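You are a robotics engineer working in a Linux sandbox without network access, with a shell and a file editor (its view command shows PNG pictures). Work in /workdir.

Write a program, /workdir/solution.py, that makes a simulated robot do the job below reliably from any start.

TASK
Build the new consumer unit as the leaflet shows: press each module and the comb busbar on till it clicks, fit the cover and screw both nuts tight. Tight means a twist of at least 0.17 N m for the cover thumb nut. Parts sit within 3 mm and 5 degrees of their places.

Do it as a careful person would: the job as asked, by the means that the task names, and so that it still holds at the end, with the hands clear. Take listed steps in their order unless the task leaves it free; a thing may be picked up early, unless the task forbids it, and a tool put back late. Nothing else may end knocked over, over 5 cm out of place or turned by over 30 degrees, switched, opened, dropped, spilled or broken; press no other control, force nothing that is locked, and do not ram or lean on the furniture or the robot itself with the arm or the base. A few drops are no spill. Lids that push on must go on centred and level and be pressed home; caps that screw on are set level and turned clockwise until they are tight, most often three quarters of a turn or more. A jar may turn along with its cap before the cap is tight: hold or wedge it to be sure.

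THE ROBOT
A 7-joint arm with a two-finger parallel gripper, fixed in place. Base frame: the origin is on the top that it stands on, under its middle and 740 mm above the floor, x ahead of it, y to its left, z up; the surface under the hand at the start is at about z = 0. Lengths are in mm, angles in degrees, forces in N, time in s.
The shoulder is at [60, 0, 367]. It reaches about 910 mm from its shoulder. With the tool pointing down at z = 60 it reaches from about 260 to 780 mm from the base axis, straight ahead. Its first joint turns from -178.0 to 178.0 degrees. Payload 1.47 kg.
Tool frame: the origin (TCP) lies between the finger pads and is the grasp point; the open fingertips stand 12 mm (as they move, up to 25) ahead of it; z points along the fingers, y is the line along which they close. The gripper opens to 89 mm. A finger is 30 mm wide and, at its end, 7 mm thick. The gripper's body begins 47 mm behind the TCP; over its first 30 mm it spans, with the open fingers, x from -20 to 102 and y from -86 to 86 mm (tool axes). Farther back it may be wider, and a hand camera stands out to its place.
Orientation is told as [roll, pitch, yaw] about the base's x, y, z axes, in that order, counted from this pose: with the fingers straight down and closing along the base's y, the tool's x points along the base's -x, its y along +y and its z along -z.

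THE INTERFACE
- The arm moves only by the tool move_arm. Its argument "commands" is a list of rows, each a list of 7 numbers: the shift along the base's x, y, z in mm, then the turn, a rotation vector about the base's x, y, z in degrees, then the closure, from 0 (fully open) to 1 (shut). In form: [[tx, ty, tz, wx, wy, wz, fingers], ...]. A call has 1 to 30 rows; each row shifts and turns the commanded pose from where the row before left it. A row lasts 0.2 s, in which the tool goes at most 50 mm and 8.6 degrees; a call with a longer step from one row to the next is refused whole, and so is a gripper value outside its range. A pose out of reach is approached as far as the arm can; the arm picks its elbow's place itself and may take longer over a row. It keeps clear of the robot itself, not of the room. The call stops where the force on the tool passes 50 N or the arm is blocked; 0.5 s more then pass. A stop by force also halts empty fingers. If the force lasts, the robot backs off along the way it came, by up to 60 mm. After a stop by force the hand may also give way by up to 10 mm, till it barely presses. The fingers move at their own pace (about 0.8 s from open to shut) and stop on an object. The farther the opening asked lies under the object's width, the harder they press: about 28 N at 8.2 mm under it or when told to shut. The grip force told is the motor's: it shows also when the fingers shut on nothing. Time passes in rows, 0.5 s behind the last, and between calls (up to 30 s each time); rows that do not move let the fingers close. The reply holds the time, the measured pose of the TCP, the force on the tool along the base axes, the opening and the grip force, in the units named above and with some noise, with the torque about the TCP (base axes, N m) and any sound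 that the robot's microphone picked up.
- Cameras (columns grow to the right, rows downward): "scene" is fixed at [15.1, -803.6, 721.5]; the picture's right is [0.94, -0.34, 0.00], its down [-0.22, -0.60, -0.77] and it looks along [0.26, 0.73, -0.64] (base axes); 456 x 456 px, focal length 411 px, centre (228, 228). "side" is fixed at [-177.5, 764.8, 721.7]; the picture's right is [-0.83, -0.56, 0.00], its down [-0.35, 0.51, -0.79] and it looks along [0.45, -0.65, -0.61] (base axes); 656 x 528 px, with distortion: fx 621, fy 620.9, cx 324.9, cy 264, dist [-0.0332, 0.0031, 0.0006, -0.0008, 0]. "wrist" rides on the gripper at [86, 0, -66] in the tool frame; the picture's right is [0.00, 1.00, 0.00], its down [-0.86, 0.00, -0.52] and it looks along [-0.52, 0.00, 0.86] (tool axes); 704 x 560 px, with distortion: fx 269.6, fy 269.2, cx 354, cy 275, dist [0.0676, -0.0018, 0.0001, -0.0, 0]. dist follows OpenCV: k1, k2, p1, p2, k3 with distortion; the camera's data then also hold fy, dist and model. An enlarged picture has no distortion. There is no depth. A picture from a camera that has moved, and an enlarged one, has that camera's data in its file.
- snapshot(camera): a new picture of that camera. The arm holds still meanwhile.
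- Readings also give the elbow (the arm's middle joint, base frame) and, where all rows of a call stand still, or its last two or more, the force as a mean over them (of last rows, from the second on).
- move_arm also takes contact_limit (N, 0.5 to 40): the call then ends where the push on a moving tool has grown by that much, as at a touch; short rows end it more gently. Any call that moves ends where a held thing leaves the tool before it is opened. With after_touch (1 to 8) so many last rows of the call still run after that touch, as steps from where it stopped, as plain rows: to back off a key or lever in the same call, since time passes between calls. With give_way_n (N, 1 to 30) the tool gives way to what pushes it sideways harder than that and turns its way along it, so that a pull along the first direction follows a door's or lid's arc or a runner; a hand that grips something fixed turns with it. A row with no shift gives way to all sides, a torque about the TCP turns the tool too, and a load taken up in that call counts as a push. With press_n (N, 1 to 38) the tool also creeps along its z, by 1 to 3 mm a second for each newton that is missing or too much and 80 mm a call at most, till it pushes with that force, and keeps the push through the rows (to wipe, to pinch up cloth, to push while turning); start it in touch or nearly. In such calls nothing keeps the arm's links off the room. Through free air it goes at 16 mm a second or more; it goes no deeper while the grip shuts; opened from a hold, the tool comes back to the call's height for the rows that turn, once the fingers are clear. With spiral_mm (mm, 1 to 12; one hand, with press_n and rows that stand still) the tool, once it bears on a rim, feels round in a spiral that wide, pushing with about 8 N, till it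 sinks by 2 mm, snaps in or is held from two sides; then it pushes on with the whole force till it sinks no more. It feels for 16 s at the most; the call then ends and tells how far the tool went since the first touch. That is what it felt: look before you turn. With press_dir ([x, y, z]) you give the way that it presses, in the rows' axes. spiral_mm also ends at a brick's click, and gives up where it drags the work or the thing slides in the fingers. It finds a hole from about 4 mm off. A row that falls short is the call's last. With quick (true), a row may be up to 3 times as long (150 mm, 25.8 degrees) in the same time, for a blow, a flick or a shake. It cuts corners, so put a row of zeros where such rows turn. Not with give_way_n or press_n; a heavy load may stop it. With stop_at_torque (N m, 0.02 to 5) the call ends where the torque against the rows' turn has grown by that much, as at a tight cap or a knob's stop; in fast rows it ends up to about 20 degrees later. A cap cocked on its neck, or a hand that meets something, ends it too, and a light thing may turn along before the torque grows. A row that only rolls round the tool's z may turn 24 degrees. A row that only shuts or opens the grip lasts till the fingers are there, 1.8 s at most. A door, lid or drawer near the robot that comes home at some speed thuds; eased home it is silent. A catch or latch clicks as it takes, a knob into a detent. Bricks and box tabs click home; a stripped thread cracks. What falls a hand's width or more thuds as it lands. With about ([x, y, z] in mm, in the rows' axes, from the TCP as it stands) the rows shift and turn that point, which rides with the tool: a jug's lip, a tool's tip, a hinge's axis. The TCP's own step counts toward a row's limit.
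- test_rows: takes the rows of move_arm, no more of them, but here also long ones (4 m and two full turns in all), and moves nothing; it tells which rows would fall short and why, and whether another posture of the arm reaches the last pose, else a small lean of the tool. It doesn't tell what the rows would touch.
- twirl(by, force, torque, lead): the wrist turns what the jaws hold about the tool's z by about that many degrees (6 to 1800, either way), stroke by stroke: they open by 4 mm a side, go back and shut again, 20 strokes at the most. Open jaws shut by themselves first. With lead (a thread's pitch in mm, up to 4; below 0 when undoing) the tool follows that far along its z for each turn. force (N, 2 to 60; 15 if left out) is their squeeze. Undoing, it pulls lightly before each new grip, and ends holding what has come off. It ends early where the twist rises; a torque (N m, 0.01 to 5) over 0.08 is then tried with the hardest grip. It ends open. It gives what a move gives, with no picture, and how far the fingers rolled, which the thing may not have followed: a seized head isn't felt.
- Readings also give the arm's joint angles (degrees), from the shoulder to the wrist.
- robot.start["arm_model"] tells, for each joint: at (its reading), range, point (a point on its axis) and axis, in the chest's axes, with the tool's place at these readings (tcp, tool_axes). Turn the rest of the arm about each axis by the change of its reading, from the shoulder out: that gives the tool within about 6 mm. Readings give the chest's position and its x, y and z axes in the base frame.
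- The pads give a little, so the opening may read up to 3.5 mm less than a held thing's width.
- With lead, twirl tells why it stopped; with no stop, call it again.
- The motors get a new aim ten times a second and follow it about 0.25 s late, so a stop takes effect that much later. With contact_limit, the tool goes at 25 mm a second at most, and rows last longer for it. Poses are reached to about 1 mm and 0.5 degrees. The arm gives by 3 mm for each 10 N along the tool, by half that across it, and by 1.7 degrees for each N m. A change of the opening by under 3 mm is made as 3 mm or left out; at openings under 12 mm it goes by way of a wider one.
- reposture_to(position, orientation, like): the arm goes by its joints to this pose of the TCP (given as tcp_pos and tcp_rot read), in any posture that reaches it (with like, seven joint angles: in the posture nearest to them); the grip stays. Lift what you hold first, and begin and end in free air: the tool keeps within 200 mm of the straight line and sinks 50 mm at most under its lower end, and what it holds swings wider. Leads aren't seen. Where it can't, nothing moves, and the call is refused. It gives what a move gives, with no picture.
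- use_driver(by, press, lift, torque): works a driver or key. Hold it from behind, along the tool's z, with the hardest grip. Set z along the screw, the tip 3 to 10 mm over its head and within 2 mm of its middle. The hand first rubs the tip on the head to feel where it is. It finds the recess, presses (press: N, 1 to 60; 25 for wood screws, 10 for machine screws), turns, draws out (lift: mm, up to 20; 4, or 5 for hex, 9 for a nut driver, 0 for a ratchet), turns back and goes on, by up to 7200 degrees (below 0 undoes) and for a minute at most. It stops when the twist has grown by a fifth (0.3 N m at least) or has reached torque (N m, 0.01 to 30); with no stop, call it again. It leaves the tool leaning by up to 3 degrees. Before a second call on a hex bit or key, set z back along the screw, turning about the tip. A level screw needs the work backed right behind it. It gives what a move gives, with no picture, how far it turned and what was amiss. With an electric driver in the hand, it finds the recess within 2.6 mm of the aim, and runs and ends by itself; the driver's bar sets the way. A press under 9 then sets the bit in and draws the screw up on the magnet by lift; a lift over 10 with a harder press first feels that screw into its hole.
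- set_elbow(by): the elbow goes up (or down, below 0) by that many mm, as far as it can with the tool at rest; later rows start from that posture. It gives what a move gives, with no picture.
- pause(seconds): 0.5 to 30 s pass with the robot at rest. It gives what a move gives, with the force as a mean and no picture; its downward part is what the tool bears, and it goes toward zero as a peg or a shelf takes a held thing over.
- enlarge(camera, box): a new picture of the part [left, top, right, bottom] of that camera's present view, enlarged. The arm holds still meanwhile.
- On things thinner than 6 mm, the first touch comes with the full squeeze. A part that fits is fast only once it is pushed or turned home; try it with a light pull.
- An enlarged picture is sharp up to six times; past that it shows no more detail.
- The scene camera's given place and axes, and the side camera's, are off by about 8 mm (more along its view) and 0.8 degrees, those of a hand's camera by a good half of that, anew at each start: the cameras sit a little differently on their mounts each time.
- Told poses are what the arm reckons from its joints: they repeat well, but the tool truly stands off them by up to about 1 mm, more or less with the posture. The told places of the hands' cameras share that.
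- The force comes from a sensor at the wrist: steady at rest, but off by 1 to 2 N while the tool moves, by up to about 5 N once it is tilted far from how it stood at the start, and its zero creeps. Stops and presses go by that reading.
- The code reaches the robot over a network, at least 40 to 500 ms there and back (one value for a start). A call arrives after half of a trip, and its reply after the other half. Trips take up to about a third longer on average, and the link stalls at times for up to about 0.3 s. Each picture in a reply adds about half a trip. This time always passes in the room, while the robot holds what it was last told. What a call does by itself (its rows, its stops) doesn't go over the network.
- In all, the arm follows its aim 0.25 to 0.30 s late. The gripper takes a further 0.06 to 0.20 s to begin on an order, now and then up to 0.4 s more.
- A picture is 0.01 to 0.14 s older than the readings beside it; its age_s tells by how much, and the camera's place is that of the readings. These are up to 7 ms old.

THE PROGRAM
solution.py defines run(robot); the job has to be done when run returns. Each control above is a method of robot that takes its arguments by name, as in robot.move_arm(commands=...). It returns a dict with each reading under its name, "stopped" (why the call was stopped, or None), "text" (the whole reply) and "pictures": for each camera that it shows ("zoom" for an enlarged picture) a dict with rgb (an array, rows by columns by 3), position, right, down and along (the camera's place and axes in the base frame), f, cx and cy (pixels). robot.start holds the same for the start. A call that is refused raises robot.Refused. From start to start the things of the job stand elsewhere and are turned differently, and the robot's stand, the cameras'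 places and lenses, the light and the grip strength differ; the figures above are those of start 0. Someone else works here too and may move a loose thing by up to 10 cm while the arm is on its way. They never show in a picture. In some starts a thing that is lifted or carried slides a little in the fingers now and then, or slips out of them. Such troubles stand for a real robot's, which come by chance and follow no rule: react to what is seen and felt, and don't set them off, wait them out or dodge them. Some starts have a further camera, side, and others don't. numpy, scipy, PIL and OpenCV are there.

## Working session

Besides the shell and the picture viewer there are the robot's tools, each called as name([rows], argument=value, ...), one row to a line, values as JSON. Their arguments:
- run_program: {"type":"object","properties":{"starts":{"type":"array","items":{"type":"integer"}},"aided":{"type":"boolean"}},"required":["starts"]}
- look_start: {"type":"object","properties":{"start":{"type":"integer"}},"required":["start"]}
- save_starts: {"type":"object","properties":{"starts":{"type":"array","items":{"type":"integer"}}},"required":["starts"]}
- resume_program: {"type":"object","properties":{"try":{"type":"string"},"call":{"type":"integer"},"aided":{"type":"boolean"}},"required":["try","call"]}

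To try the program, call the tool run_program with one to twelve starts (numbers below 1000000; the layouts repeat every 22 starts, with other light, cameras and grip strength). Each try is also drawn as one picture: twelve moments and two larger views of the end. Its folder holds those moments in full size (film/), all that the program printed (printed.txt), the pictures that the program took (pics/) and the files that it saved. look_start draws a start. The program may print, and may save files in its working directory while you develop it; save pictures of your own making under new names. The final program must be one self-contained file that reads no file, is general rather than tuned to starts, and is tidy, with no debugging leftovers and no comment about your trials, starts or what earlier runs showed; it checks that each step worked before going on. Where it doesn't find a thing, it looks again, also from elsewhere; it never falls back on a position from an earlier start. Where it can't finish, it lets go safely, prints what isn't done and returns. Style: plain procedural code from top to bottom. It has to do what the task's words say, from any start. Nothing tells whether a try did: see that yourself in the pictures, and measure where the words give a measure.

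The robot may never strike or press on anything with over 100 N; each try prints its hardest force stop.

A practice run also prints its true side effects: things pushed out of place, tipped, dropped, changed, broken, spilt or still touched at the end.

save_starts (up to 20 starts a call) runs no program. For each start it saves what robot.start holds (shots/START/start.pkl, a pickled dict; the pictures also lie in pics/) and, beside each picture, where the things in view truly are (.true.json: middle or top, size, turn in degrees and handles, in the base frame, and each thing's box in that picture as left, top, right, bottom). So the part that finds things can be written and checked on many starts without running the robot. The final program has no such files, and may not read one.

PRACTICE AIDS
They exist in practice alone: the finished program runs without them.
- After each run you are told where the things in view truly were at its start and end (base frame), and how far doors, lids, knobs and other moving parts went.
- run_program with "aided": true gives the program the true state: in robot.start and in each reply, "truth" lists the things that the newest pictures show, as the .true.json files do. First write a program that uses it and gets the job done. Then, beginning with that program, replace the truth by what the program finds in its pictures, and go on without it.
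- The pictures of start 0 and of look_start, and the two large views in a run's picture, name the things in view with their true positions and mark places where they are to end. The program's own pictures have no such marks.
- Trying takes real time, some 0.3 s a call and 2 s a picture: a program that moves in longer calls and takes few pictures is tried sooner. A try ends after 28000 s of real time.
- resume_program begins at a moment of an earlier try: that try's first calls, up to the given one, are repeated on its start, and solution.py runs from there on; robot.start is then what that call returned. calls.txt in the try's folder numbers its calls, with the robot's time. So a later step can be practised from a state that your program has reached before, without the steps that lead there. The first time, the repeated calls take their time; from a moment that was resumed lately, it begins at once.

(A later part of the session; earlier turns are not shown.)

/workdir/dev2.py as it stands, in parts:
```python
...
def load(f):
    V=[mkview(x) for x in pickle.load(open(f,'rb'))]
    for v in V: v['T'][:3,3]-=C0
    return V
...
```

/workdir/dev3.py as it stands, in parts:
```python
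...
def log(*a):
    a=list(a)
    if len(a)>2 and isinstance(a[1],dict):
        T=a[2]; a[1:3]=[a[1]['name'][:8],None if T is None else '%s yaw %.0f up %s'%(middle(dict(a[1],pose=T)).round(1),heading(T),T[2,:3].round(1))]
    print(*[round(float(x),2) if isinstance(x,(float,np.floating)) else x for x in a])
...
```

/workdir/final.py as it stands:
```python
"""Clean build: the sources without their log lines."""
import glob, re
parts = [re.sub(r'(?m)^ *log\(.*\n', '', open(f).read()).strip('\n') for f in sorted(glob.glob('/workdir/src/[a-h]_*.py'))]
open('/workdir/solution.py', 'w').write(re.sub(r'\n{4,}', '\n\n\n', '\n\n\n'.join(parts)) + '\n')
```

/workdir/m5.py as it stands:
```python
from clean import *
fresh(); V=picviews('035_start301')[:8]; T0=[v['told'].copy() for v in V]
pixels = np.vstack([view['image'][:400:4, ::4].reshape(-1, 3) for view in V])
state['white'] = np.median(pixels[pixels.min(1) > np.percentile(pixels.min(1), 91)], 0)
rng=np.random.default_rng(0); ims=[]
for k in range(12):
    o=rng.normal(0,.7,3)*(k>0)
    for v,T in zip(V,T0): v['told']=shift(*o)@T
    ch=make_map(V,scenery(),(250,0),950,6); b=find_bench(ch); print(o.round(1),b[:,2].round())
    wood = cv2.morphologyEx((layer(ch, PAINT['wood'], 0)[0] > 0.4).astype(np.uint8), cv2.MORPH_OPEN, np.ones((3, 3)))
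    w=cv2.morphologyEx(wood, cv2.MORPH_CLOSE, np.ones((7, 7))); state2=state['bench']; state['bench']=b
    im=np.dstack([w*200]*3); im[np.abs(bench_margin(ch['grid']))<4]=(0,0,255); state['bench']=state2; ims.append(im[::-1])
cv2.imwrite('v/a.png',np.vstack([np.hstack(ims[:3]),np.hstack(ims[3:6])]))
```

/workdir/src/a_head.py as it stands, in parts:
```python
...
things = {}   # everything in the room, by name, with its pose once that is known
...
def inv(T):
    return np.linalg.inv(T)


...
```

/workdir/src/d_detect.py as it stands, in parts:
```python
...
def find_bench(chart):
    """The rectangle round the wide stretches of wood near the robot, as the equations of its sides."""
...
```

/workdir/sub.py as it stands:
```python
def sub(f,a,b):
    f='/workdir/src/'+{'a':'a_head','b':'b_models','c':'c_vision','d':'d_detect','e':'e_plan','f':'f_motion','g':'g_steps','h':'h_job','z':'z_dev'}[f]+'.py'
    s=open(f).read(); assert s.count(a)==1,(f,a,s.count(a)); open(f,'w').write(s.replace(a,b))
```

View /workdir/v/a.png

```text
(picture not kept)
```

```bash
cd /workdir && cat > ed.py <<'E'
from sub import sub
sub('d','''    """The rectangle round the widest stretch of wood on a map, as the equations of its sides."""''','''    """The rectangle round the wide stretches of wood near the robot, as the equations of its sides."""''')
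sub('d','''    _, labels, sizes, _ = cv2.connectedComponentsWithStats(cv2.morphologyEx(wood, cv2.MORPH_CLOSE, np.ones((7, 7))))
    top = chart['grid'][labels == 1 + sizes[1:, cv2.CC_STAT_AREA].argmax()]
''','''    labels = cv2.connectedComponents(cv2.morphologyEx(wood, cv2.MORPH_CLOSE, np.ones((7, 7))))[1]
    sizes = np.bincount(labels[(labels > 0) & (np.linalg.norm(chart['grid'], axis=2) < 600)])
    top = chart['grid'][np.isin(labels, np.flatnonzero(sizes > 0.05 * sizes.max()))]
''')
sub('h',"    part['pose'] = T = seat = things['unit']['pose'] @ part['seat']\n","    part['pose'] = T = things['unit']['pose'] @ part['seat']\n")
sub('h',"log('seated', edges, inv(seat) @ T)","log('seated', edges, inv(part['pose']) @ T)")
E
grep -q "wide stretches" src/d_detect.py || python ed.py; python m5.py; cat > m8.py <<'E'
from dev3 import *
import dev3
W=pickle.load(open('wood.pkl','rb')); G=W.pop('grid'); D=[]
for d,w in W.items():
    dev3.layer=lambda *a:(w,w); b=find_bench({'grid':G})
    i=np.argmin(b[0,:2]@b[:,:2].T); j=[k for k in (1,2,3) if k!=i]
    D.append(sorted([-b[0,2]-b[i,2],-b[j,2].sum()]))
print(np.min(D,0),np.max(D,0),len(D))
E
python m8.py
```

```text
[ 0. -0.  0.] [-848. -758. -100. -550.]
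[ 0.1 -0.4  0.3] [-848. -758. -100. -550.]
[ 0.9  0.7 -0.5] [-848. -758. -100. -550.]
[-0.9 -0.4  0. ] [-848. -758. -100. -550.]
[-1.6 -0.2 -0.9] [-848. -758. -100. -550.]
[-0.5 -0.4 -0.2] [-848. -758. -100. -550.]
[ 0.3  0.7 -0.1] [-848. -758. -100. -550.]
[ 1.  -0.5  0.2] [-848. -758. -100. -550.]
[ 0.6  0.1 -0.5] [-848. -758. -100. -550.]
[-0.6 -0.3  0.2] [-848. -758. -100. -550.]
[-0.7 -0.1 -0.1] [-848. -758. -100. -550.]
[0.4 0.2 0.2] [-848. -758. -100. -550.]
[ 846.   1332.53] [ 878.23 1530.  ] 54
```

```bash
cd /workdir && python final.py && python lint.py; python -c "import solution" && cp solution.py old/final_036.py && cp -r src old/src_036 && md5sum solution.py
```

```text
130 1607
d44b5ea71facfbf675fc2169f56c4cce  solution.py
```

run_program(starts=[308,309,310,311,312,313,314,315])

```text
start 308: the program ran to its end; ended at 1513 s after 708 calls; force stops 0; side effects: none; picture: runs/036_start308/film.png
truly, at the start (base frame, mm): consumer unit cover middle [438.0, 400.0, 41.0], turned -131.0 degrees; red isolator switch middle [402.0, 190.0, 18.0], turned -21.0 degrees; earth leakage breaker middle [250.0, -319.0, 46.0], turned -92.0 degrees; purple toggle breaker middle [254.0, -220.0, 46.0], turned -92.0 degrees; blue toggle breaker middle [206.0, 234.0, 46.0], turned -71.0 degrees; orange toggle breaker middle [249.0, -373.0, 46.0], turned -92.0 degrees; yellow toggle breaker middle [157.0, 379.0, 46.0], turned -71.0 degrees; green toggle breaker middle [252.0, -265.0, 46.0], turned -92.0 degrees; grey blanking module middle [436.0, 5.0, 33.0], turned 175.0 degrees; comb busbar middle [501.0, -359.0, 8.0], turned -179.0 degrees; cover thumb nut middle [278.0, -487.0, 11.0], turned -137.0 degrees; cover thumb nut middle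 [154.0, -150.0, 11.0], turned 132.0 degrees; slotted stand middle [181.0, 306.0, 11.0], turned -71.0 degrees
truly, at the end (base frame, mm): consumer unit cover middle [310.0, 0.0, 67.0], turned -90.0 degrees; red isolator switch middle [310.0, 72.0, 67.0], turned -90.0 degrees; earth leakage breaker middle [310.0, 36.0, 67.0], turned -90.0 degrees; purple toggle breaker middle [310.0, 9.0, 67.0], turned -90.0 degrees; blue toggle breaker middle [310.0, -9.0, 67.0], turned -90.0 degrees; orange toggle breaker middle [310.0, -27.0, 67.0], turned -90.0 degrees; yellow toggle breaker middle [310.0, -45.0, 67.0], turned -90.0 degrees; green toggle breaker middle [310.0, -63.0, 67.0], turned -90.0 degrees; grey blanking module middle [310.0, -81.0, 62.0], turned -90.0 degrees; comb busbar middle [270.0, -18.0, 79.0], turned -90.0 degrees; cover thumb nut middle [310.0, 113.0, 104.0], turned -96.0 degrees; cover thumb nut middle [310.0, -113.0, 104.0], turned -9.0 degrees; grooved block middle [370.0, -250.0, 8.0], turned -90.0 degrees; slotted stand middle [251.0, -296.0, 11.0], turned -92.0 degrees; consumer unit leaflet middle [582.0, -90.0, 133.0], turned -91.0 degrees
right nut: it slipped out of the fingers
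The consumer unit is built.

start 309: the program ran to its end; ended at 1393 s after 661 calls; force stops 0; side effects: none; picture: runs/036_start309/film.png
truly, at the start (base frame, mm): consumer unit cover middle [428.0, 164.0, 41.0], turned -80.0 degrees; red isolator switch middle [203.0, 321.0, 18.0], turned 22.0 degrees; earth leakage breaker middle [159.0, -507.0, 18.0], turned -100.0 degrees; purple toggle breaker middle [246.0, -363.0, 46.0], turned -88.0 degrees; blue toggle breaker middle [250.0, 50.0, 46.0], turned -90.0 degrees; orange toggle breaker middle [250.0, -516.0, 46.0], turned -88.0 degrees; yellow toggle breaker middle [249.0, 203.0, 46.0], turned -90.0 degrees; green toggle breaker middle [247.0, -408.0, 46.0], turned -88.0 degrees; grey blanking module middle [250.0, 95.0, 41.0], turned -90.0 degrees; comb busbar middle [448.0, -362.0, 8.0], turned 79.0 degrees; cover thumb nut middle [395.0, -588.0, 11.0], turned 16.0 degrees; cover thumb nut middle [412.0, -518.0, 11.0], turned -122.0 degrees; slotted stand middle [248.0, -439.0, 11.0], turned -88.0 degrees; grooved block middle [370.0, -400.0, 8.0], turned -90.0 degrees; consumer unit leaflet middle [602.0, -231.0, 133.0], turned -91.0 degrees
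truly, at the end (base frame, mm): consumer unit cover middle [311.0, -150.0, 67.0], turned -90.0 degrees; red isolator switch middle [310.0, -78.0, 67.0], turned -90.0 degrees; earth leakage breaker middle [310.0, -114.0, 67.0], turned -90.0 degrees; purple toggle breaker middle [310.0, -141.0, 67.0], turned -89.0 degrees; blue toggle breaker middle [310.0, -159.0, 67.0], turned -90.0 degrees; orange toggle breaker middle [310.0, -177.0, 67.0], turned -89.0 degrees; yellow toggle breaker middle [310.0, -195.0, 67.0], turned -90.0 degrees; green toggle breaker middle [310.0, -213.0, 67.0], turned -90.0 degrees; grey blanking module middle [310.0, -231.0, 62.0], turned -90.0 degrees; comb busbar middle [270.0, -168.0, 79.0], turned -90.0 degrees; cover thumb nut middle [310.0, -263.0, 104.0], turned 6.0 degrees; cover thumb nut middle [310.0, -37.0, 104.0], turned -100.0 degrees; grooved block middle [370.0, -400.0, 8.0], turned -90.0 degrees; consumer unit leaflet middle [602.0, -231.0, 133.0], turned -91.0 degrees; slotted stand middle [248.0, -439.0, 11.0], turned -88.0 degrees
isolator: it slipped out of the fingers
orange breaker: it slipped out of the fingers
busbar: it has moved in the fingers
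The consumer unit is built.

start 310: the program ran to its end; ended at 1400 s after 659 calls; force stops 0; side effects: none; picture: runs/036_start310/film.png
truly, at the start (base frame, mm): consumer unit cover middle [498.0, 343.0, 41.0], turned 69.0 degrees; red isolator switch middle [229.0, 291.0, 46.0], turned -101.0 degrees; earth leakage breaker middle [131.0, -510.0, 18.0], turned 55.0 degrees; purple toggle breaker middle [262.0, -261.0, 46.0], turned -87.0 degrees; blue toggle breaker middle [210.0, 194.0, 46.0], turned -101.0 degrees; orange toggle breaker middle [270.0, -413.0, 46.0], turned -87.0 degrees; yellow toggle breaker middle [240.0, 344.0, 46.0], turned -101.0 degrees; green toggle breaker middle [264.0, -305.0, 46.0], turned -87.0 degrees; grey blanking module middle [335.0, 374.0, 9.0], turned 2.0 degrees; comb busbar middle [415.0, -334.0, 8.0], turned -115.0 degrees; cover thumb nut middle [397.0, -437.0, 11.0], turned -170.0 degrees; cover thumb nut middle [150.0, -267.0, 11.0], turned -14.0 degrees; consumer unit leaflet middle [580.0, -86.0, 133.0], turned -90.0 degrees; slotted stand middle [225.0, 269.0, 11.0], turned -101.0 degrees
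truly, at the end (base frame, mm): consumer unit cover middle [310.0, -50.0, 67.0], turned -90.0 degrees; red isolator switch middle [310.0, 22.0, 67.0], turned -90.0 degrees; earth leakage breaker middle [310.0, -14.0, 67.0], turned -90.0 degrees; purple toggle breaker middle [310.0, -41.0, 67.0], turned -90.0 degrees; blue toggle breaker middle [310.0, -59.0, 67.0], turned -90.0 degrees; orange toggle breaker middle [310.0, -77.0, 67.0], turned -90.0 degrees; yellow toggle breaker middle [310.0, -95.0, 67.0], turned -90.0 degrees; green toggle breaker middle [310.0, -113.0, 67.0], turned -90.0 degrees; grey blanking module middle [310.0, -131.0, 62.0], turned -90.0 degrees; comb busbar middle [270.0, -68.0, 79.0], turned -90.0 degrees; cover thumb nut middle [310.0, -163.0, 104.0], turned 170.0 degrees; cover thumb nut middle [310.0, 63.0, 104.0], turned -15.0 degrees; grooved block middle [370.0, -300.0, 8.0], turned -90.0 degrees; slotted stand middle [266.0, -337.0, 11.0], turned -87.0 degrees; consumer unit leaflet middle [580.0, -86.0, 133.0], turned -90.0 degrees
isolator: it slipped out of the fingers
yellow breaker: it has moved in the fingers
The consumer unit is built.

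start 311: the program ran to its end; ended at 1613 s after 612 calls; force stops 0; side effects: none; picture: runs/036_start311/film.png
truly, at the start (base frame, mm): consumer unit cover middle [517.0, 390.0, 41.0], turned 16.0 degrees; red isolator switch middle [233.0, 584.0, 18.0], turned -84.0 degrees; earth leakage breaker middle [269.0, -208.0, 46.0], turned -88.0 degrees; purple toggle breaker middle [266.0, -109.0, 46.0], turned -88.0 degrees; blue toggle breaker middle [220.0, 299.0, 46.0], turned -85.0 degrees; orange toggle breaker middle [271.0, -262.0, 46.0], turned -88.0 degrees; yellow toggle breaker middle [207.0, 451.0, 46.0], turned -85.0 degrees; green toggle breaker middle [267.0, -154.0, 46.0], turned -88.0 degrees; grey blanking module middle [217.0, 344.0, 41.0], turned -85.0 degrees; comb busbar middle [409.0, -110.0, 8.0], turned -91.0 degrees; cover thumb nut middle [441.0, -263.0, 11.0], turned 7.0 degrees; cover thumb nut middle [423.0, -320.0, 11.0], turned 42.0 degrees; slotted stand middle [214.0, 375.0, 11.0], turned -85.0 degrees
truly, at the end (base frame, mm): consumer unit cover middle [310.0, 101.0, 67.0], turned -90.0 degrees; red isolator switch middle [310.0, 172.0, 67.0], turned -90.0 degrees; earth leakage breaker middle [310.0, 136.0, 67.0], turned -90.0 degrees; purple toggle breaker middle [310.0, 109.0, 67.0], turned -90.0 degrees; blue toggle breaker middle [310.0, 91.0, 67.0], turned -90.0 degrees; orange toggle breaker middle [310.0, 73.0, 67.0], turned -90.0 degrees; yellow toggle breaker middle [310.0, 55.0, 67.0], turned -90.0 degrees; green toggle breaker middle [310.0, 37.0, 67.0], turned -90.0 degrees; grey blanking module middle [310.0, 19.0, 62.0], turned -90.0 degrees; comb busbar middle [270.0, 82.0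, 79.0], turned -90.0 degrees; cover thumb nut middle [310.0, -13.0, 104.0], turned 23.0 degrees; cover thumb nut middle [310.0, 213.0, 104.0], turned 122.0 degrees; grooved block middle [369.0, -150.0, 8.0], turned -89.0 degrees; consumer unit leaflet middle [547.0, -12.0, 133.0], turned -88.0 degrees; slotted stand middle [269.0, -186.0, 11.0], turned -88.0 degrees
isolator: it has moved in the fingers
green breaker: it has moved in the fingers
The consumer unit is built.

start 312: the program ran to its end; ended at 1511 s after 579 calls; force stops 0; side effects: none; picture: runs/036_start312/film.png
truly, at the start (base frame, mm): consumer unit cover middle [369.0, 310.0, 41.0], turned -90.0 degrees; red isolator switch middle [197.0, 276.0, 46.0], turned -76.0 degrees; earth leakage breaker middle [478.0, -431.0, 18.0], turned 63.0 degrees; purple toggle breaker middle [230.0, -257.0, 46.0], turned -123.0 degrees; blue toggle breaker middle [221.0, 180.0, 46.0], turned -76.0 degrees; orange toggle breaker middle [147.0, -386.0, 46.0], turned -123.0 degrees; yellow toggle breaker middle [184.0, 328.0, 46.0], turned -76.0 degrees; green toggle breaker middle [206.0, -295.0, 46.0], turned -123.0 degrees; grey blanking module middle [210.0, 223.0, 41.0], turned -76.0 degrees; comb busbar middle [447.0, -282.0, 8.0], turned -67.0 degrees; cover thumb nut middle [399.0, -485.0, 11.0], turned -73.0 degrees; cover thumb nut middle [193.0, -485.0, 11.0], turned 0.0 degrees; slotted stand middle [203.0, 254.0, 11.0], turned -76.0 degrees
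truly, at the end (base frame, mm): consumer unit cover middle [310.0, -50.0, 67.0], turned -90.0 degrees; red isolator switch middle [310.0, 22.0, 67.0], turned -90.0 degrees; earth leakage breaker middle [310.0, -14.0, 67.0], turned -90.0 degrees; purple toggle breaker middle [310.0, -41.0, 67.0], turned -90.0 degrees; blue toggle breaker middle [310.0, -59.0, 67.0], turned -90.0 degrees; orange toggle breaker middle [310.0, -77.0, 67.0], turned -90.0 degrees; yellow toggle breaker middle [310.0, -95.0, 67.0], turned -90.0 degrees; green toggle breaker middle [310.0, -113.0, 67.0], turned -90.0 degrees; grey blanking module middle [310.0, -131.0, 62.0], turned -90.0 degrees; comb busbar middle [270.0, -68.0, 79.0], turned -90.0 degrees; cover thumb nut middle [310.0, 63.0, 104.0], turned -17.0 degrees; cover thumb nut middle [310.0, -163.0, 104.0], turned 6.0 degrees; grooved block middle [370.0, -300.0, 8.0], turned -90.0 degrees; slotted stand middle [189.0, -321.0, 11.0], turned -123.0 degrees; consumer unit leaflet middle [622.0, -54.0, 133.0], turned -88.0 degrees
The consumer unit is built.

start 313: the program ran to its end; ended at 1504 s after 713 calls; force stops 0; side effects: none; picture: runs/036_start313/film.png
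truly, at the start (base frame, mm): consumer unit cover middle [505.0, -140.0, 41.0], turned 137.0 degrees; red isolator switch middle [542.0, 100.0, 18.0], turned -51.0 degrees; earth leakage breaker middle [2.0, -570.0, 18.0], turned 31.0 degrees; purple toggle breaker middle [29.0, -324.0, 46.0], turned -135.0 degrees; blue toggle breaker middle [242.0, 6.0, 46.0], turned -111.0 degrees; orange toggle breaker middle [-79.0, -432.0, 46.0], turned -135.0 degrees; yellow toggle breaker middle [296.0, 149.0, 46.0], turned -111.0 degrees; green toggle breaker middle [-3.0, -356.0, 46.0], turned -135.0 degrees; grey blanking module middle [358.0, -280.0, 9.0], turned 134.0 degrees; comb busbar middle [225.0, -432.0, 8.0], turned 48.0 degrees; cover thumb nut middle [-142.0, -472.0, 11.0], turned 135.0 degrees; cover thumb nut middle [-116.0, -298.0, 11.0], turned -173.0 degrees; slotted stand middle [269.0, 77.0, 11.0], turned -111.0 degrees
truly, at the end (base frame, mm): consumer unit cover middle [220.0, -219.0, 67.0], turned -135.0 degrees; red isolator switch middle [270.0, -168.0, 67.0], turned -135.0 degrees; earth leakage breaker middle [245.0, -194.0, 67.0], turned -135.0 degrees; purple toggle breaker middle [226.0, -213.0, 67.0], turned -135.0 degrees; blue toggle breaker middle [213.0, -226.0, 67.0], turned -135.0 degrees; orange toggle breaker middle [200.0, -238.0, 67.0], turned -135.0 degrees; yellow toggle breaker middle [187.0, -251.0, 67.0], turned -135.0 degrees; green toggle breaker middle [175.0, -264.0, 67.0], turned -135.0 degrees; grey blanking module middle [162.0, -277.0, 62.0], turned -135.0 degrees; comb busbar middle [178.0, -204.0, 79.0], turned -135.0 degrees; cover thumb nut middle [139.0, -299.0, 104.0], turned 178.0 degrees; cover thumb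 nut middle [299.0, -139.0, 104.0], turned -120.0 degrees; grooved block middle [85.0, -438.0, 8.0], turned -135.0 degrees; slotted stand middle [-25.0, -378.0, 11.0], turned -135.0 degrees; consumer unit leaflet middle [363.0, -496.0, 133.0], turned -130.0 degrees
isolator: the fingers didn't get down to it
isolator: it slipped out of the fingers
isolator: it has moved in the fingers
blue breaker: it has moved in the fingers
cover: it has moved in the fingers
cover: it has moved in the fingers
The consumer unit is built.

start 314: the program ran to its end; ended at 1562 s after 733 calls; force stops 0; side effects: none; picture: runs/036_start314/film.png
truly, at the start (base frame, mm): consumer unit cover middle [488.0, 214.0, 41.0], turned 126.0 degrees; red isolator switch middle [228.0, 96.0, 46.0], turned -90.0 degrees; earth leakage breaker middle [213.0, -653.0, 18.0], turned 11.0 degrees; purple toggle breaker middle [122.0, -320.0, 46.0], turned -86.0 degrees; blue toggle breaker middle [229.0, -3.0, 46.0], turned -90.0 degrees; orange toggle breaker middle [133.0, -472.0, 46.0], turned -86.0 degrees; yellow toggle breaker middle [228.0, 150.0, 46.0], turned -90.0 degrees; green toggle breaker middle [125.0, -364.0, 46.0], turned -86.0 degrees; grey blanking module middle [251.0, 251.0, 9.0], turned 83.0 degrees; comb busbar middle [291.0, -743.0, 8.0], turned 2.0 degrees; cover thumb nut middle [447.0, -657.0, 11.0], turned -158.0 degrees; cover thumb nut middle [443.0, -542.0, 11.0], turned -71.0 degrees; consumer unit leaflet middle [599.0, -351.0, 133.0], turned -86.0 degrees
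truly, at the end (base frame, mm): consumer unit cover middle [311.0, -200.0, 67.0], turned -90.0 degrees; red isolator switch middle [310.0, -128.0, 67.0], turned -90.0 degrees; earth leakage breaker middle [310.0, -164.0, 67.0], turned -90.0 degrees; purple toggle breaker middle [310.0, -191.0, 67.0], turned -90.0 degrees; blue toggle breaker middle [310.0, -209.0, 67.0], turned -90.0 degrees; orange toggle breaker middle [310.0, -227.0, 67.0], turned -90.0 degrees; yellow toggle breaker middle [310.0, -245.0, 67.0], turned -90.0 degrees; green toggle breaker middle [310.0, -263.0, 67.0], turned -90.0 degrees; grey blanking module middle [310.0, -281.0, 62.0], turned -90.0 degrees; comb busbar middle [270.0, -218.0, 79.0], turned -90.0 degrees; cover thumb nut middle [310.0, -313.0, 104.0], turned 36.0 degrees; cover thumb nut middle [310.0, -87.0, 104.0], turned -103.0 degrees; grooved block middle [370.0, -450.0, 8.0], turned -90.0 degrees; slotted stand middle [127.0, -395.0, 11.0], turned -86.0 degrees; consumer unit leaflet middle [599.0, -351.0, 133.0], turned -86.0 degrees
isolator: it slipped out of the fingers
isolator: it slipped out of the fingers
earth leakage breaker: it slipped out of the fingers
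blue breaker: it slipped out of the fingers
The consumer unit is built.

start 315: the program ran to its end; ended at 1325 s after 668 calls; force stops 0; side effects: none; picture: runs/036_start315/film.png
truly, at the start (base frame, mm): consumer unit cover middle [496.0, 180.0, 41.0], turned -77.0 degrees; red isolator switch middle [184.0, 301.0, 18.0], turned 62.0 degrees; earth leakage breaker middle [32.0, -396.0, 18.0], turned -116.0 degrees; purple toggle breaker middle [116.0, -314.0, 46.0], turned -80.0 degrees; blue toggle breaker middle [250.0, 58.0, 46.0], turned -90.0 degrees; orange toggle breaker middle [143.0, -465.0, 46.0], turned -80.0 degrees; yellow toggle breaker middle [250.0, 211.0, 46.0], turned -90.0 degrees; green toggle breaker middle [124.0, -359.0, 46.0], turned -80.0 degrees; grey blanking module middle [250.0, 103.0, 41.0], turned -90.0 degrees; comb busbar middle [261.0, -372.0, 8.0], turned 126.0 degrees; cover thumb nut middle [159.0, -558.0, 11.0], turned 117.0 degrees; cover thumb nut middle [281.0, -612.0, 11.0], turned 86.0 degrees; grooved block middle [370.0, -400.0, 8.0], turned -90.0 degrees; slotted stand middle [129.0, -390.0, 11.0], turned -80.0 degrees; consumer unit leaflet middle [570.0, -315.0, 133.0], turned -87.0 degrees
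truly, at the end (base frame, mm): consumer unit cover middle [310.0, -150.0, 67.0], turned -90.0 degrees; red isolator switch middle [310.0, -78.0, 67.0], turned -90.0 degrees; earth leakage breaker middle [310.0, -114.0, 67.0], turned -90.0 degrees; purple toggle breaker middle [310.0, -141.0, 67.0], turned -90.0 degrees; blue toggle breaker middle [310.0, -159.0, 67.0], turned -90.0 degrees; orange toggle breaker middle [310.0, -177.0, 67.0], turned -90.0 degrees; yellow toggle breaker middle [310.0, -195.0, 67.0], turned -90.0 degrees; green toggle breaker middle [310.0, -213.0, 67.0], turned -90.0 degrees; grey blanking module middle [310.0, -231.0, 62.0], turned -90.0 degrees; comb busbar middle [270.0, -168.0, 79.0], turned -90.0 degrees; cover thumb nut middle [310.0, -263.0, 104.0], turned 160.0 degrees; cover thumb nut middle [310.0, -37.0, 104.0], turned 70.0 degrees; grooved block middle [370.0, -400.0, 8.0], turned -90.0 degrees; consumer unit leaflet middle [570.0, -315.0, 133.0], turned -87.0 degrees; slotted stand middle [129.0, -389.0, 11.0], turned -80.0 degrees
green breaker: it didn't click
The consumer unit is built.
```

```bash
cd /workdir; md5sum solution.py
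```

```text
d44b5ea71facfbf675fc2169f56c4cce  solution.py
```

View /workdir/runs/036_start314/film.png

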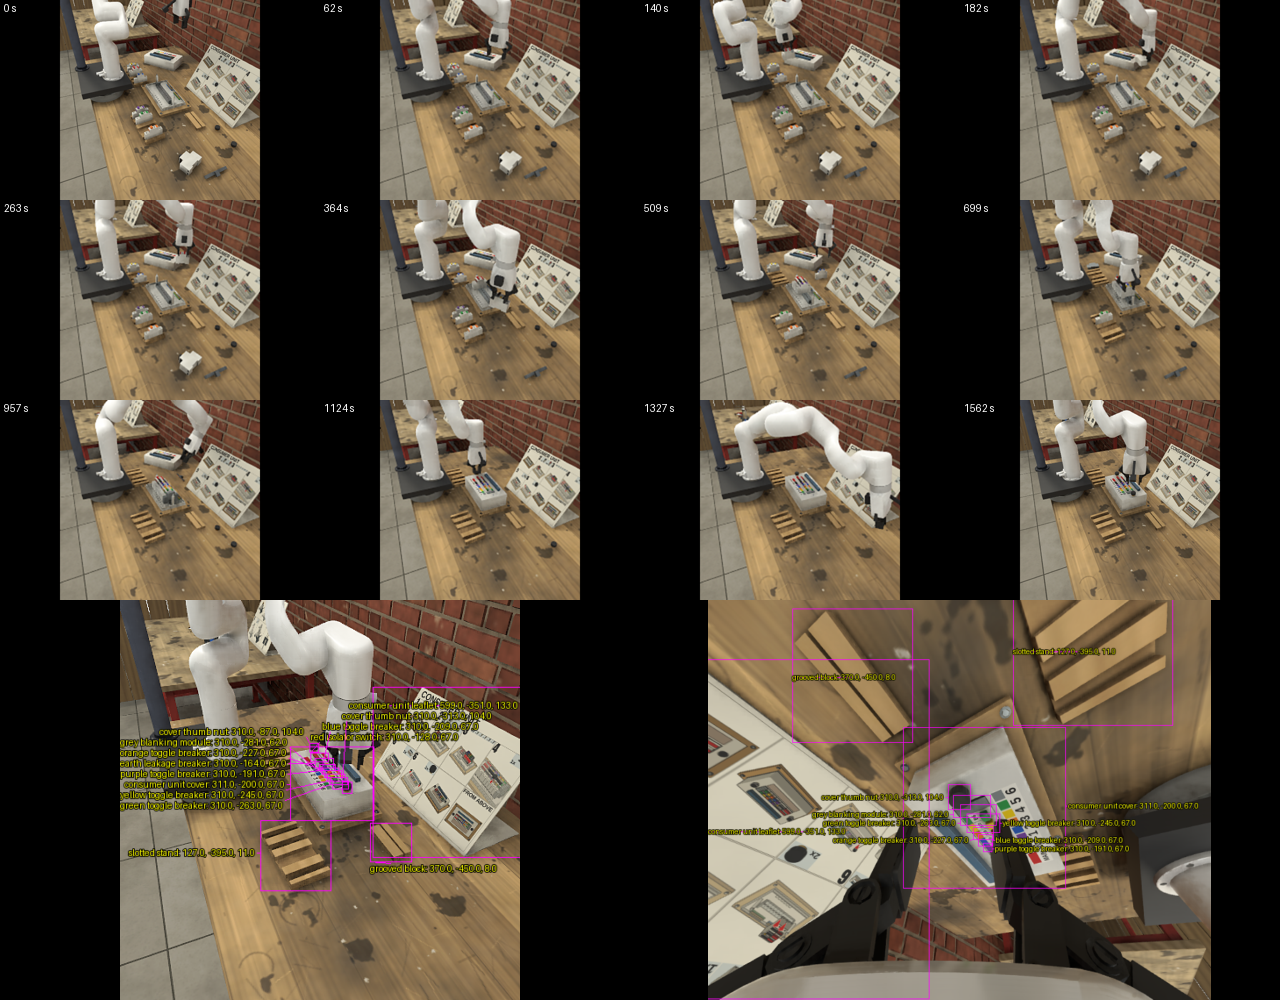

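run_program(starts=[316,317,318,319,320,321,322,323])

```text
start 316: the program ran to its end; ended at 1439 s after 552 calls; force stops 0; side effects: none; picture: runs/037_start316/film.png
truly, at the start (base frame, mm): consumer unit cover middle [592.0, -108.0, 41.0], turned -135.0 degrees; red isolator switch middle [385.0, 87.0, 46.0], turned -162.0 degrees; earth leakage breaker middle [-31.0, -598.0, 18.0], turned -111.0 degrees; purple toggle breaker middle [52.0, -330.0, 46.0], turned -133.0 degrees; blue toggle breaker middle [291.0, 58.0, 46.0], turned -162.0 degrees; orange toggle breaker middle [-53.0, -442.0, 46.0], turned -133.0 degrees; yellow toggle breaker middle [437.0, 104.0, 46.0], turned -162.0 degrees; green toggle breaker middle [21.0, -363.0, 46.0], turned -133.0 degrees; grey blanking module middle [334.0, 71.0, 41.0], turned -162.0 degrees; comb busbar middle [92.0, -471.0, 19.0], turned -128.0 degrees; cover thumb nut middle [290.0, -333.0, 11.0], turned -54.0 degrees; cover thumb nut middle [-100.0, -281.0, 11.0], turned 156.0 degrees; grooved block middle [92.0, -471.0, 8.0], turned -128.0 degrees; consumer unit leaflet middle [326.0, -503.0, 133.0], turned -141.0 degrees; slotted stand middle [0.0, -386.0, 11.0], turned -133.0 degrees
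truly, at the end (base frame, mm): consumer unit cover middle [219.0, -220.0, 67.0], turned -135.0 degrees; red isolator switch middle [270.0, -168.0, 67.0], turned -135.0 degrees; earth leakage breaker middle [245.0, -194.0, 67.0], turned -135.0 degrees; purple toggle breaker middle [226.0, -213.0, 67.0], turned -135.0 degrees; blue toggle breaker middle [213.0, -226.0, 67.0], turned -135.0 degrees; orange toggle breaker middle [200.0, -238.0, 67.0], turned -135.0 degrees; yellow toggle breaker middle [187.0, -251.0, 67.0], turned -135.0 degrees; green toggle breaker middle [175.0, -264.0, 67.0], turned -135.0 degrees; grey blanking module middle [162.0, -277.0, 62.0], turned -135.0 degrees; comb busbar middle [178.0, -204.0, 79.0], turned -135.0 degrees; cover thumb nut middle [139.0, -299.0, 104.0], turned 130.0 degrees; cover thumb nut middle [299.0, -139.0, 104.0], turned -131.0 degrees; slotted stand middle [0.0, -386.0, 11.0], turned -133.0 degrees; grooved block middle [92.0, -471.0, 8.0], turned -128.0 degrees; consumer unit leaflet middle [326.0, -503.0, 133.0], turned -141.0 degrees
The consumer unit is built.

start 317: the program ran to its end; ended at 1320 s after 403 calls; force stops 0; side effects: none; picture: runs/037_start317/film.png
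truly, at the start (base frame, mm): consumer unit cover middle [429.0, 325.0, 41.0], turned -120.0 degrees; red isolator switch middle [160.0, 453.0, 18.0], turned 133.0 degrees; earth leakage breaker middle [219.0, -315.0, 46.0], turned -66.0 degrees; purple toggle breaker middle [180.0, -225.0, 46.0], turned -66.0 degrees; blue toggle breaker middle [231.0, 205.0, 46.0], turned -89.0 degrees; orange toggle breaker middle [241.0, -365.0, 46.0], turned -66.0 degrees; yellow toggle breaker middle [229.0, 358.0, 46.0], turned -89.0 degrees; green toggle breaker middle [198.0, -266.0, 46.0], turned -66.0 degrees; grey blanking module middle [230.0, 250.0, 41.0], turned -89.0 degrees; comb busbar middle [541.0, -363.0, 8.0], turned -13.0 degrees; cover thumb nut middle [462.0, -177.0, 11.0], turned 135.0 degrees; cover thumb nut middle [418.0, -396.0, 11.0], turned -166.0 degrees; consumer unit leaflet middle [629.0, -76.0, 133.0], turned -86.0 degrees; slotted stand middle [230.0, 281.0, 11.0], turned -89.0 degrees
truly, at the end (base frame, mm): consumer unit cover middle [429.0, 325.0, 41.0], turned -120.0 degrees; red isolator switch middle [310.0, 72.0, 67.0], turned -90.0 degrees; earth leakage breaker middle [219.0, -315.0, 46.0], turned -66.0 degrees; purple toggle breaker middle [180.0, -225.0, 46.0], turned -66.0 degrees; blue toggle breaker middle [231.0, 205.0, 46.0], turned -89.0 degrees; orange toggle breaker middle [241.0, -365.0, 46.0], turned -66.0 degrees; yellow toggle breaker middle [229.0, 358.0, 46.0], turned -89.0 degrees; green toggle breaker middle [198.0, -266.0, 46.0], turned -66.0 degrees; grey blanking module middle [230.0, 250.0, 41.0], turned -89.0 degrees; comb busbar middle [541.0, -363.0, 8.0], turned -13.0 degrees; cover thumb nut middle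 [462.0, -177.0, 11.0], turned 135.0 degrees; cover thumb nut middle [418.0, -396.0, 11.0], turned -166.0 degrees
earth leakage breaker: it can't be found
earth leakage breaker: it isn't where it was
earth leakage breaker: it can't be found
earth leakage breaker: it can't be found
Stopped, since the earth leakage breaker can't be fitted. Not fitted: earth leakage breaker, purple breaker, blue breaker, orange breaker, yellow breaker, green breaker, blanking module, busbar, cover, left nut, right nut.

start 318: the program ran to its end; ended at 1796 s after 719 calls; force stops 0; side effects: none; picture: runs/037_start318/film.png
truly, at the start (base frame, mm): consumer unit cover middle [596.0, 38.0, 41.0], turned 103.0 degrees; red isolator switch middle [339.0, 182.0, 46.0], turned -110.0 degrees; earth leakage breaker middle [-113.0, -227.0, 18.0], turned 28.0 degrees; purple toggle breaker middle [110.0, -256.0, 46.0], turned -137.0 degrees; blue toggle breaker middle [305.0, 88.0, 46.0], turned -110.0 degrees; orange toggle breaker middle [-1.0, -361.0, 46.0], turned -137.0 degrees; yellow toggle breaker middle [357.0, 232.0, 46.0], turned -110.0 degrees; green toggle breaker middle [78.0, -287.0, 46.0], turned -137.0 degrees; grey blanking module middle [320.0, 131.0, 41.0], turned -110.0 degrees; comb busbar middle [245.0, -386.0, 8.0], turned -133.0 degrees; cover thumb nut middle [-8.0, -175.0, 11.0], turned -40.0 degrees; cover thumb nut middle [-66.0, -418.0, 11.0], turned -127.0 degrees; consumer unit leaflet middle [485.0, -367.0, 133.0], turned -140.0 degrees; grooved block middle [155.0, -368.0, 8.0], turned -135.0 degrees; slotted stand middle [55.0, -308.0, 11.0], turned -137.0 degrees
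truly, at the end (base frame, mm): consumer unit cover middle [290.0, -149.0, 67.0], turned -135.0 degrees; red isolator switch middle [341.0, -98.0, 67.0], turned -135.0 degrees; earth leakage breaker middle [315.0, -123.0, 67.0], turned -135.0 degrees; purple toggle breaker middle [296.0, -142.0, 67.0], turned -135.0 degrees; blue toggle breaker middle [284.0, -155.0, 67.0], turned -135.0 degrees; orange toggle breaker middle [271.0, -168.0, 67.0], turned -135.0 degrees; yellow toggle breaker middle [258.0, -180.0, 67.0], turned -135.0 degrees; green toggle breaker middle [245.0, -193.0, 67.0], turned -135.0 degrees; grey blanking module middle [233.0, -206.0, 62.0], turned -135.0 degrees; comb busbar middle [249.0, -133.0, 79.0], turned -135.0 degrees; cover thumb nut middle [370.0, -69.0, 104.0], turned 162.0 degrees; cover thumb nut middle [210.0, -228.0, 104.0], turned -73.0 degrees; grooved block middle [155.0, -368.0, 8.0], turned -135.0 degrees; slotted stand middle [56.0, -309.0, 11.0], turned -136.0 degrees; consumer unit leaflet middle [485.0, -367.0, 133.0], turned -140.0 degrees
earth leakage breaker: it slipped out of the fingers
earth leakage breaker: it has moved in the fingers
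orange breaker: it has moved in the fingers
cover: it has moved in the fingers
The consumer unit is built.

start 319: the program ran to its end; ended at 1722 s after 738 calls; force stops 0; side effects: none; picture: runs/037_start319/film.png
truly, at the start (base frame, mm): consumer unit cover middle [473.0, 704.0, 41.0], turned 104.0 degrees; red isolator switch middle [146.0, 565.0, 46.0], turned -58.0 degrees; earth leakage breaker middle [167.0, -104.0, 18.0], turned -96.0 degrees; purple toggle breaker middle [246.0, 100.0, 46.0], turned -86.0 degrees; blue toggle breaker middle [198.0, 481.0, 46.0], turned -58.0 degrees; orange toggle breaker middle [257.0, -52.0, 46.0], turned -86.0 degrees; yellow toggle breaker middle [117.0, 611.0, 46.0], turned -58.0 degrees; green toggle breaker middle [249.0, 55.0, 46.0], turned -86.0 degrees; grey blanking module middle [188.0, 734.0, 9.0], turned -18.0 degrees; comb busbar middle [395.0, -78.0, 8.0], turned 34.0 degrees; cover thumb nut middle [430.0, 264.0, 11.0], turned 14.0 degrees; cover thumb nut middle [404.0, -157.0, 11.0], turned -136.0 degrees; consumer unit leaflet middle [589.0, 254.0, 133.0], turned -81.0 degrees; grooved block middle [370.0, 50.0, 8.0], turned -90.0 degrees; slotted stand middle [251.0, 24.0, 11.0], turned -86.0 degrees
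truly, at the end (base frame, mm): consumer unit cover middle [310.0, 299.0, 67.0], turned -90.0 degrees; red isolator switch middle [310.0, 372.0, 67.0], turned -90.0 degrees; earth leakage breaker middle [310.0, 336.0, 67.0], turned -90.0 degrees; purple toggle breaker middle [310.0, 309.0, 67.0], turned -90.0 degrees; blue toggle breaker middle [310.0, 291.0, 67.0], turned -90.0 degrees; orange toggle breaker middle [310.0, 273.0, 67.0], turned -90.0 degrees; yellow toggle breaker middle [310.0, 255.0, 67.0], turned -90.0 degrees; green toggle breaker middle [310.0, 237.0, 67.0], turned -90.0 degrees; grey blanking module middle [310.0, 219.0, 62.0], turned -90.0 degrees; comb busbar middle [270.0, 282.0, 79.0], turned -90.0 degrees; cover thumb nut middle [310.0, 413.0, 104.0], turned -100.0 degrees; cover thumb nut middle [310.0, 187.0, 104.0], turned -121.0 degrees; grooved block middle [370.0, 50.0, 8.0], turned -90.0 degrees; consumer unit leaflet middle [589.0, 254.0, 133.0], turned -81.0 degrees; slotted stand middle [252.0, 25.0, 11.0], turned -85.0 degrees; slotted stand middle [158.0, 546.0, 11.0], turned -58.0 degrees
yellow breaker: it has moved in the fingers
blanking module: it has moved in the fingers
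blanking module: it didn't click
cover: it has moved in the fingers
The consumer unit is built.

start 320: the program ran to its end; ended at 1443 s after 680 calls; force stops 0; side effects: none; picture: runs/037_start320/film.png
truly, at the start (base frame, mm): consumer unit cover middle [444.0, 532.0, 41.0], turned 99.0 degrees; red isolator switch middle [168.0, 406.0, 46.0], turned -123.0 degrees; earth leakage breaker middle [458.0, -225.0, 18.0], turned -7.0 degrees; purple toggle breaker middle [279.0, -54.0, 46.0], turned -91.0 degrees; blue toggle breaker middle [114.0, 323.0, 46.0], turned -123.0 degrees; orange toggle breaker middle [277.0, -207.0, 46.0], turned -91.0 degrees; yellow toggle breaker middle [198.0, 451.0, 46.0], turned -123.0 degrees; green toggle breaker middle [278.0, -99.0, 46.0], turned -91.0 degrees; grey blanking module middle [203.0, 609.0, 9.0], turned 28.0 degrees; comb busbar middle [406.0, -82.0, 19.0], turned -93.0 degrees; cover thumb nut middle [377.0, -179.0, 11.0], turned -83.0 degrees; cover thumb nut middle [158.0, -209.0, 11.0], turned -109.0 degrees; slotted stand middle [156.0, 387.0, 11.0], turned -123.0 degrees
truly, at the end (base frame, mm): consumer unit cover middle [310.0, 201.0, 67.0], turned -90.0 degrees; red isolator switch middle [310.0, 272.0, 67.0], turned -90.0 degrees; earth leakage breaker middle [310.0, 236.0, 67.0], turned -90.0 degrees; purple toggle breaker middle [310.0, 209.0, 67.0], turned -90.0 degrees; blue toggle breaker middle [310.0, 191.0, 67.0], turned -90.0 degrees; orange toggle breaker middle [310.0, 173.0, 67.0], turned -90.0 degrees; yellow toggle breaker middle [310.0, 155.0, 67.0], turned -90.0 degrees; green toggle breaker middle [310.0, 137.0, 67.0], turned -90.0 degrees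; grey blanking module middle [310.0, 119.0, 62.0], turned -90.0 degrees; comb busbar middle [270.0, 182.0, 79.0], turned -90.0 degrees; cover thumb nut middle [310.0, 87.0, 104.0], turned -82.0 degrees; cover thumb nut middle [310.0, 313.0, 104.0], turned -47.0 degrees; grooved block middle [406.0, -82.0, 8.0], turned -93.0 degrees; slotted stand middle [278.0, -130.0, 11.0], turned -91.0 degrees; consumer unit leaflet middle [576.0, 137.0, 133.0], turned -85.0 degrees; slotted stand middle [156.0, 387.0, 11.0], turned -123.0 degrees
orange breaker: it didn't click
blanking module: it didn't click
The consumer unit is built.

start 321: the program ran to its end; ended at 1904 s after 853 calls; force stops 0; side effects: none; picture: runs/037_start321/film.png
truly, at the start (base frame, mm): consumer unit cover middle [492.0, 617.0, 41.0], turned 12.0 degrees; red isolator switch middle [250.0, 725.0, 38.0], turned 94.0 degrees; earth leakage breaker middle [359.0, -112.0, 18.0], turned 30.0 degrees; purple toggle breaker middle [223.0, 92.0, 46.0], turned -82.0 degrees; blue toggle breaker middle [134.0, 479.0, 46.0], turned -112.0 degrees; orange toggle breaker middle [244.0, -59.0, 46.0], turned -82.0 degrees; yellow toggle breaker middle [190.0, 621.0, 46.0], turned -112.0 degrees; green toggle breaker middle [229.0, 48.0, 46.0], turned -82.0 degrees; grey blanking module middle [151.0, 520.0, 41.0], turned -112.0 degrees; comb busbar middle [257.0, -203.0, 8.0], turned 95.0 degrees; cover thumb nut middle [572.0, -13.0, 11.0], turned -112.0 degrees; cover thumb nut middle [470.0, 34.0, 11.0], turned 123.0 degrees; consumer unit leaflet middle [616.0, 239.0, 133.0], turned -93.0 degrees; grooved block middle [370.0, 50.0, 8.0], turned -90.0 degrees
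truly, at the end (base frame, mm): consumer unit cover middle [310.0, 300.0, 67.0], turned -90.0 degrees; red isolator switch middle [310.0, 372.0, 67.0], turned -90.0 degrees; earth leakage breaker middle [310.0, 336.0, 67.0], turned -90.0 degrees; purple toggle breaker middle [310.0, 309.0, 67.0], turned -90.0 degrees; blue toggle breaker middle [310.0, 291.0, 67.0], turned -90.0 degrees; orange toggle breaker middle [310.0, 273.0, 67.0], turned -90.0 degrees; yellow toggle breaker middle [310.0, 255.0, 67.0], turned -90.0 degrees; green toggle breaker middle [310.0, 237.0, 67.0], turned -90.0 degrees; grey blanking module middle [310.0, 219.0, 62.0], turned -90.0 degrees; comb busbar middle [270.0, 282.0, 79.0], turned -90.0 degrees; cover thumb nut middle [310.0, 413.0, 104.0], turned -112.0 degrees; cover thumb nut middle [310.0, 187.0, 104.0], turned 164.0 degrees; grooved block middle [370.0, 50.0, 8.0], turned -90.0 degrees; slotted stand middle [234.0, 17.0, 11.0], turned -82.0 degrees; consumer unit leaflet middle [621.0, 241.0, 133.0], turned -93.0 degrees; slotted stand middle [162.0, 550.0, 11.0], turned -112.0 degrees
isolator: it slipped out of the fingers
isolator: it slipped out of the fingers
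purple breaker: it has moved in the fingers
orange breaker: it slipped out of the fingers
orange breaker: it slipped out of the fingers
orange breaker: it has moved in the fingers
busbar: it has moved in the fingers
The consumer unit is built.

start 322: the program ran to its end; ended at 1737 s after 811 calls; force stops 0; side effects: none; picture: runs/037_start322/film.png
truly, at the start (base frame, mm): consumer unit cover middle [432.0, 294.0, 41.0], turned 115.0 degrees; red isolator switch middle [213.0, 428.0, 18.0], turned -93.0 degrees; earth leakage breaker middle [406.0, -514.0, 18.0], turned 167.0 degrees; purple toggle breaker middle [216.0, -272.0, 46.0], turned -87.0 degrees; blue toggle breaker middle [169.0, 142.0, 46.0], turned -80.0 degrees; orange toggle breaker middle [224.0, -425.0, 46.0], turned -87.0 degrees; yellow toggle breaker middle [141.0, 292.0, 46.0], turned -80.0 degrees; green toggle breaker middle [218.0, -317.0, 46.0], turned -87.0 degrees; grey blanking module middle [375.0, 40.0, 33.0], turned -14.0 degrees; comb busbar middle [350.0, -300.0, 19.0], turned -92.0 degrees; cover thumb nut middle [41.0, -364.0, 11.0], turned -16.0 degrees; cover thumb nut middle [385.0, -414.0, 11.0], turned 46.0 degrees; consumer unit leaflet middle [529.0, -190.0, 133.0], turned -91.0 degrees; grooved block middle [350.0, -300.0, 8.0], turned -92.0 degrees
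truly, at the end (base frame, mm): consumer unit cover middle [260.0, -49.0, 67.0], turned -90.0 degrees; red isolator switch middle [260.0, 22.0, 67.0], turned -90.0 degrees; earth leakage breaker middle [260.0, -14.0, 67.0], turned -90.0 degrees; purple toggle breaker middle [260.0, -41.0, 67.0], turned -90.0 degrees; blue toggle breaker middle [260.0, -59.0, 67.0], turned -90.0 degrees; orange toggle breaker middle [260.0, -77.0, 67.0], turned -90.0 degrees; yellow toggle breaker middle [260.0, -95.0, 67.0], turned -90.0 degrees; green toggle breaker middle [260.0, -113.0, 67.0], turned -90.0 degrees; grey blanking module middle [260.0, -131.0, 62.0], turned -90.0 degrees; comb busbar middle [220.0, -68.0, 79.0], turned -90.0 degrees; cover thumb nut middle [260.0, -163.0, 104.0], turned -178.0 degrees; cover thumb nut middle [260.0, 63.0, 104.0], turned -170.0 degrees; grooved block middle [350.0, -300.0, 8.0], turned -92.0 degrees; slotted stand middle [220.0, -348.0, 11.0], turned -87.0 degrees; consumer unit leaflet middle [529.0, -190.0, 133.0], turned -91.0 degrees
earth leakage breaker: it slipped out of the fingers
blue breaker: it has moved in the fingers
blue breaker: it met something on its way down to the bench
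blue breaker: it met something on its way down to the bench
blue breaker: it has moved in the fingers
yellow breaker: it has moved in the fingers
blanking module: it has moved in the fingers
right nut: it slipped out of the fingers
The consumer unit is built.

start 323: the program ran to its end; ended at 1559 s after 701 calls; force stops 0; side effects: none; picture: runs/037_start323/film.png
truly, at the start (base frame, mm): consumer unit cover middle [459.0, 165.0, 41.0], turned -6.0 degrees; red isolator switch middle [114.0, 296.0, 18.0], turned 9.0 degrees; earth leakage breaker middle [373.0, -649.0, 18.0], turned 166.0 degrees; purple toggle breaker middle [222.0, -381.0, 46.0], turned -127.0 degrees; blue toggle breaker middle [234.0, 49.0, 46.0], turned -79.0 degrees; orange toggle breaker middle [130.0, -504.0, 46.0], turned -127.0 degrees; yellow toggle breaker middle [204.0, 199.0, 46.0], turned -79.0 degrees; green toggle breaker middle [195.0, -417.0, 46.0], turned -127.0 degrees; grey blanking module middle [225.0, 93.0, 41.0], turned -79.0 degrees; comb busbar middle [416.0, -316.0, 8.0], turned -85.0 degrees; cover thumb nut middle [370.0, -571.0, 11.0], turned -97.0 degrees; cover thumb nut middle [406.0, -505.0, 11.0], turned -129.0 degrees; consumer unit leaflet middle [535.0, -254.0, 133.0], turned -90.0 degrees; grooved block middle [370.0, -400.0, 8.0], turned -90.0 degrees; slotted stand middle [176.0, -442.0, 11.0], turned -127.0 degrees
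truly, at the end (base frame, mm): consumer unit cover middle [311.0, -150.0, 67.0], turned -90.0 degrees; red isolator switch middle [310.0, -78.0, 67.0], turned -90.0 degrees; earth leakage breaker middle [310.0, -114.0, 67.0], turned -90.0 degrees; purple toggle breaker middle [310.0, -141.0, 67.0], turned -90.0 degrees; blue toggle breaker middle [310.0, -159.0, 67.0], turned -90.0 degrees; orange toggle breaker middle [310.0, -177.0, 67.0], turned -90.0 degrees; yellow toggle breaker middle [310.0, -195.0, 67.0], turned -90.0 degrees; green toggle breaker middle [310.0, -213.0, 67.0], turned -90.0 degrees; grey blanking module middle [310.0, -231.0, 62.0], turned -90.0 degrees; comb busbar middle [270.0, -168.0, 79.0], turned -90.0 degrees; cover thumb nut middle [310.0, -263.0, 104.0], turned -157.0 degrees; cover thumb nut middle [310.0, -37.0, 104.0], turned -130.0 degrees; consumer unit leaflet middle [537.0, -254.0, 133.0], turned -89.0 degrees; grooved block middle [370.0, -400.0, 8.0], turned -90.0 degrees; slotted stand middle [176.0, -442.0, 11.0], turned -127.0 degrees
busbar: the fingers didn't get down to it
The consumer unit is built.
```

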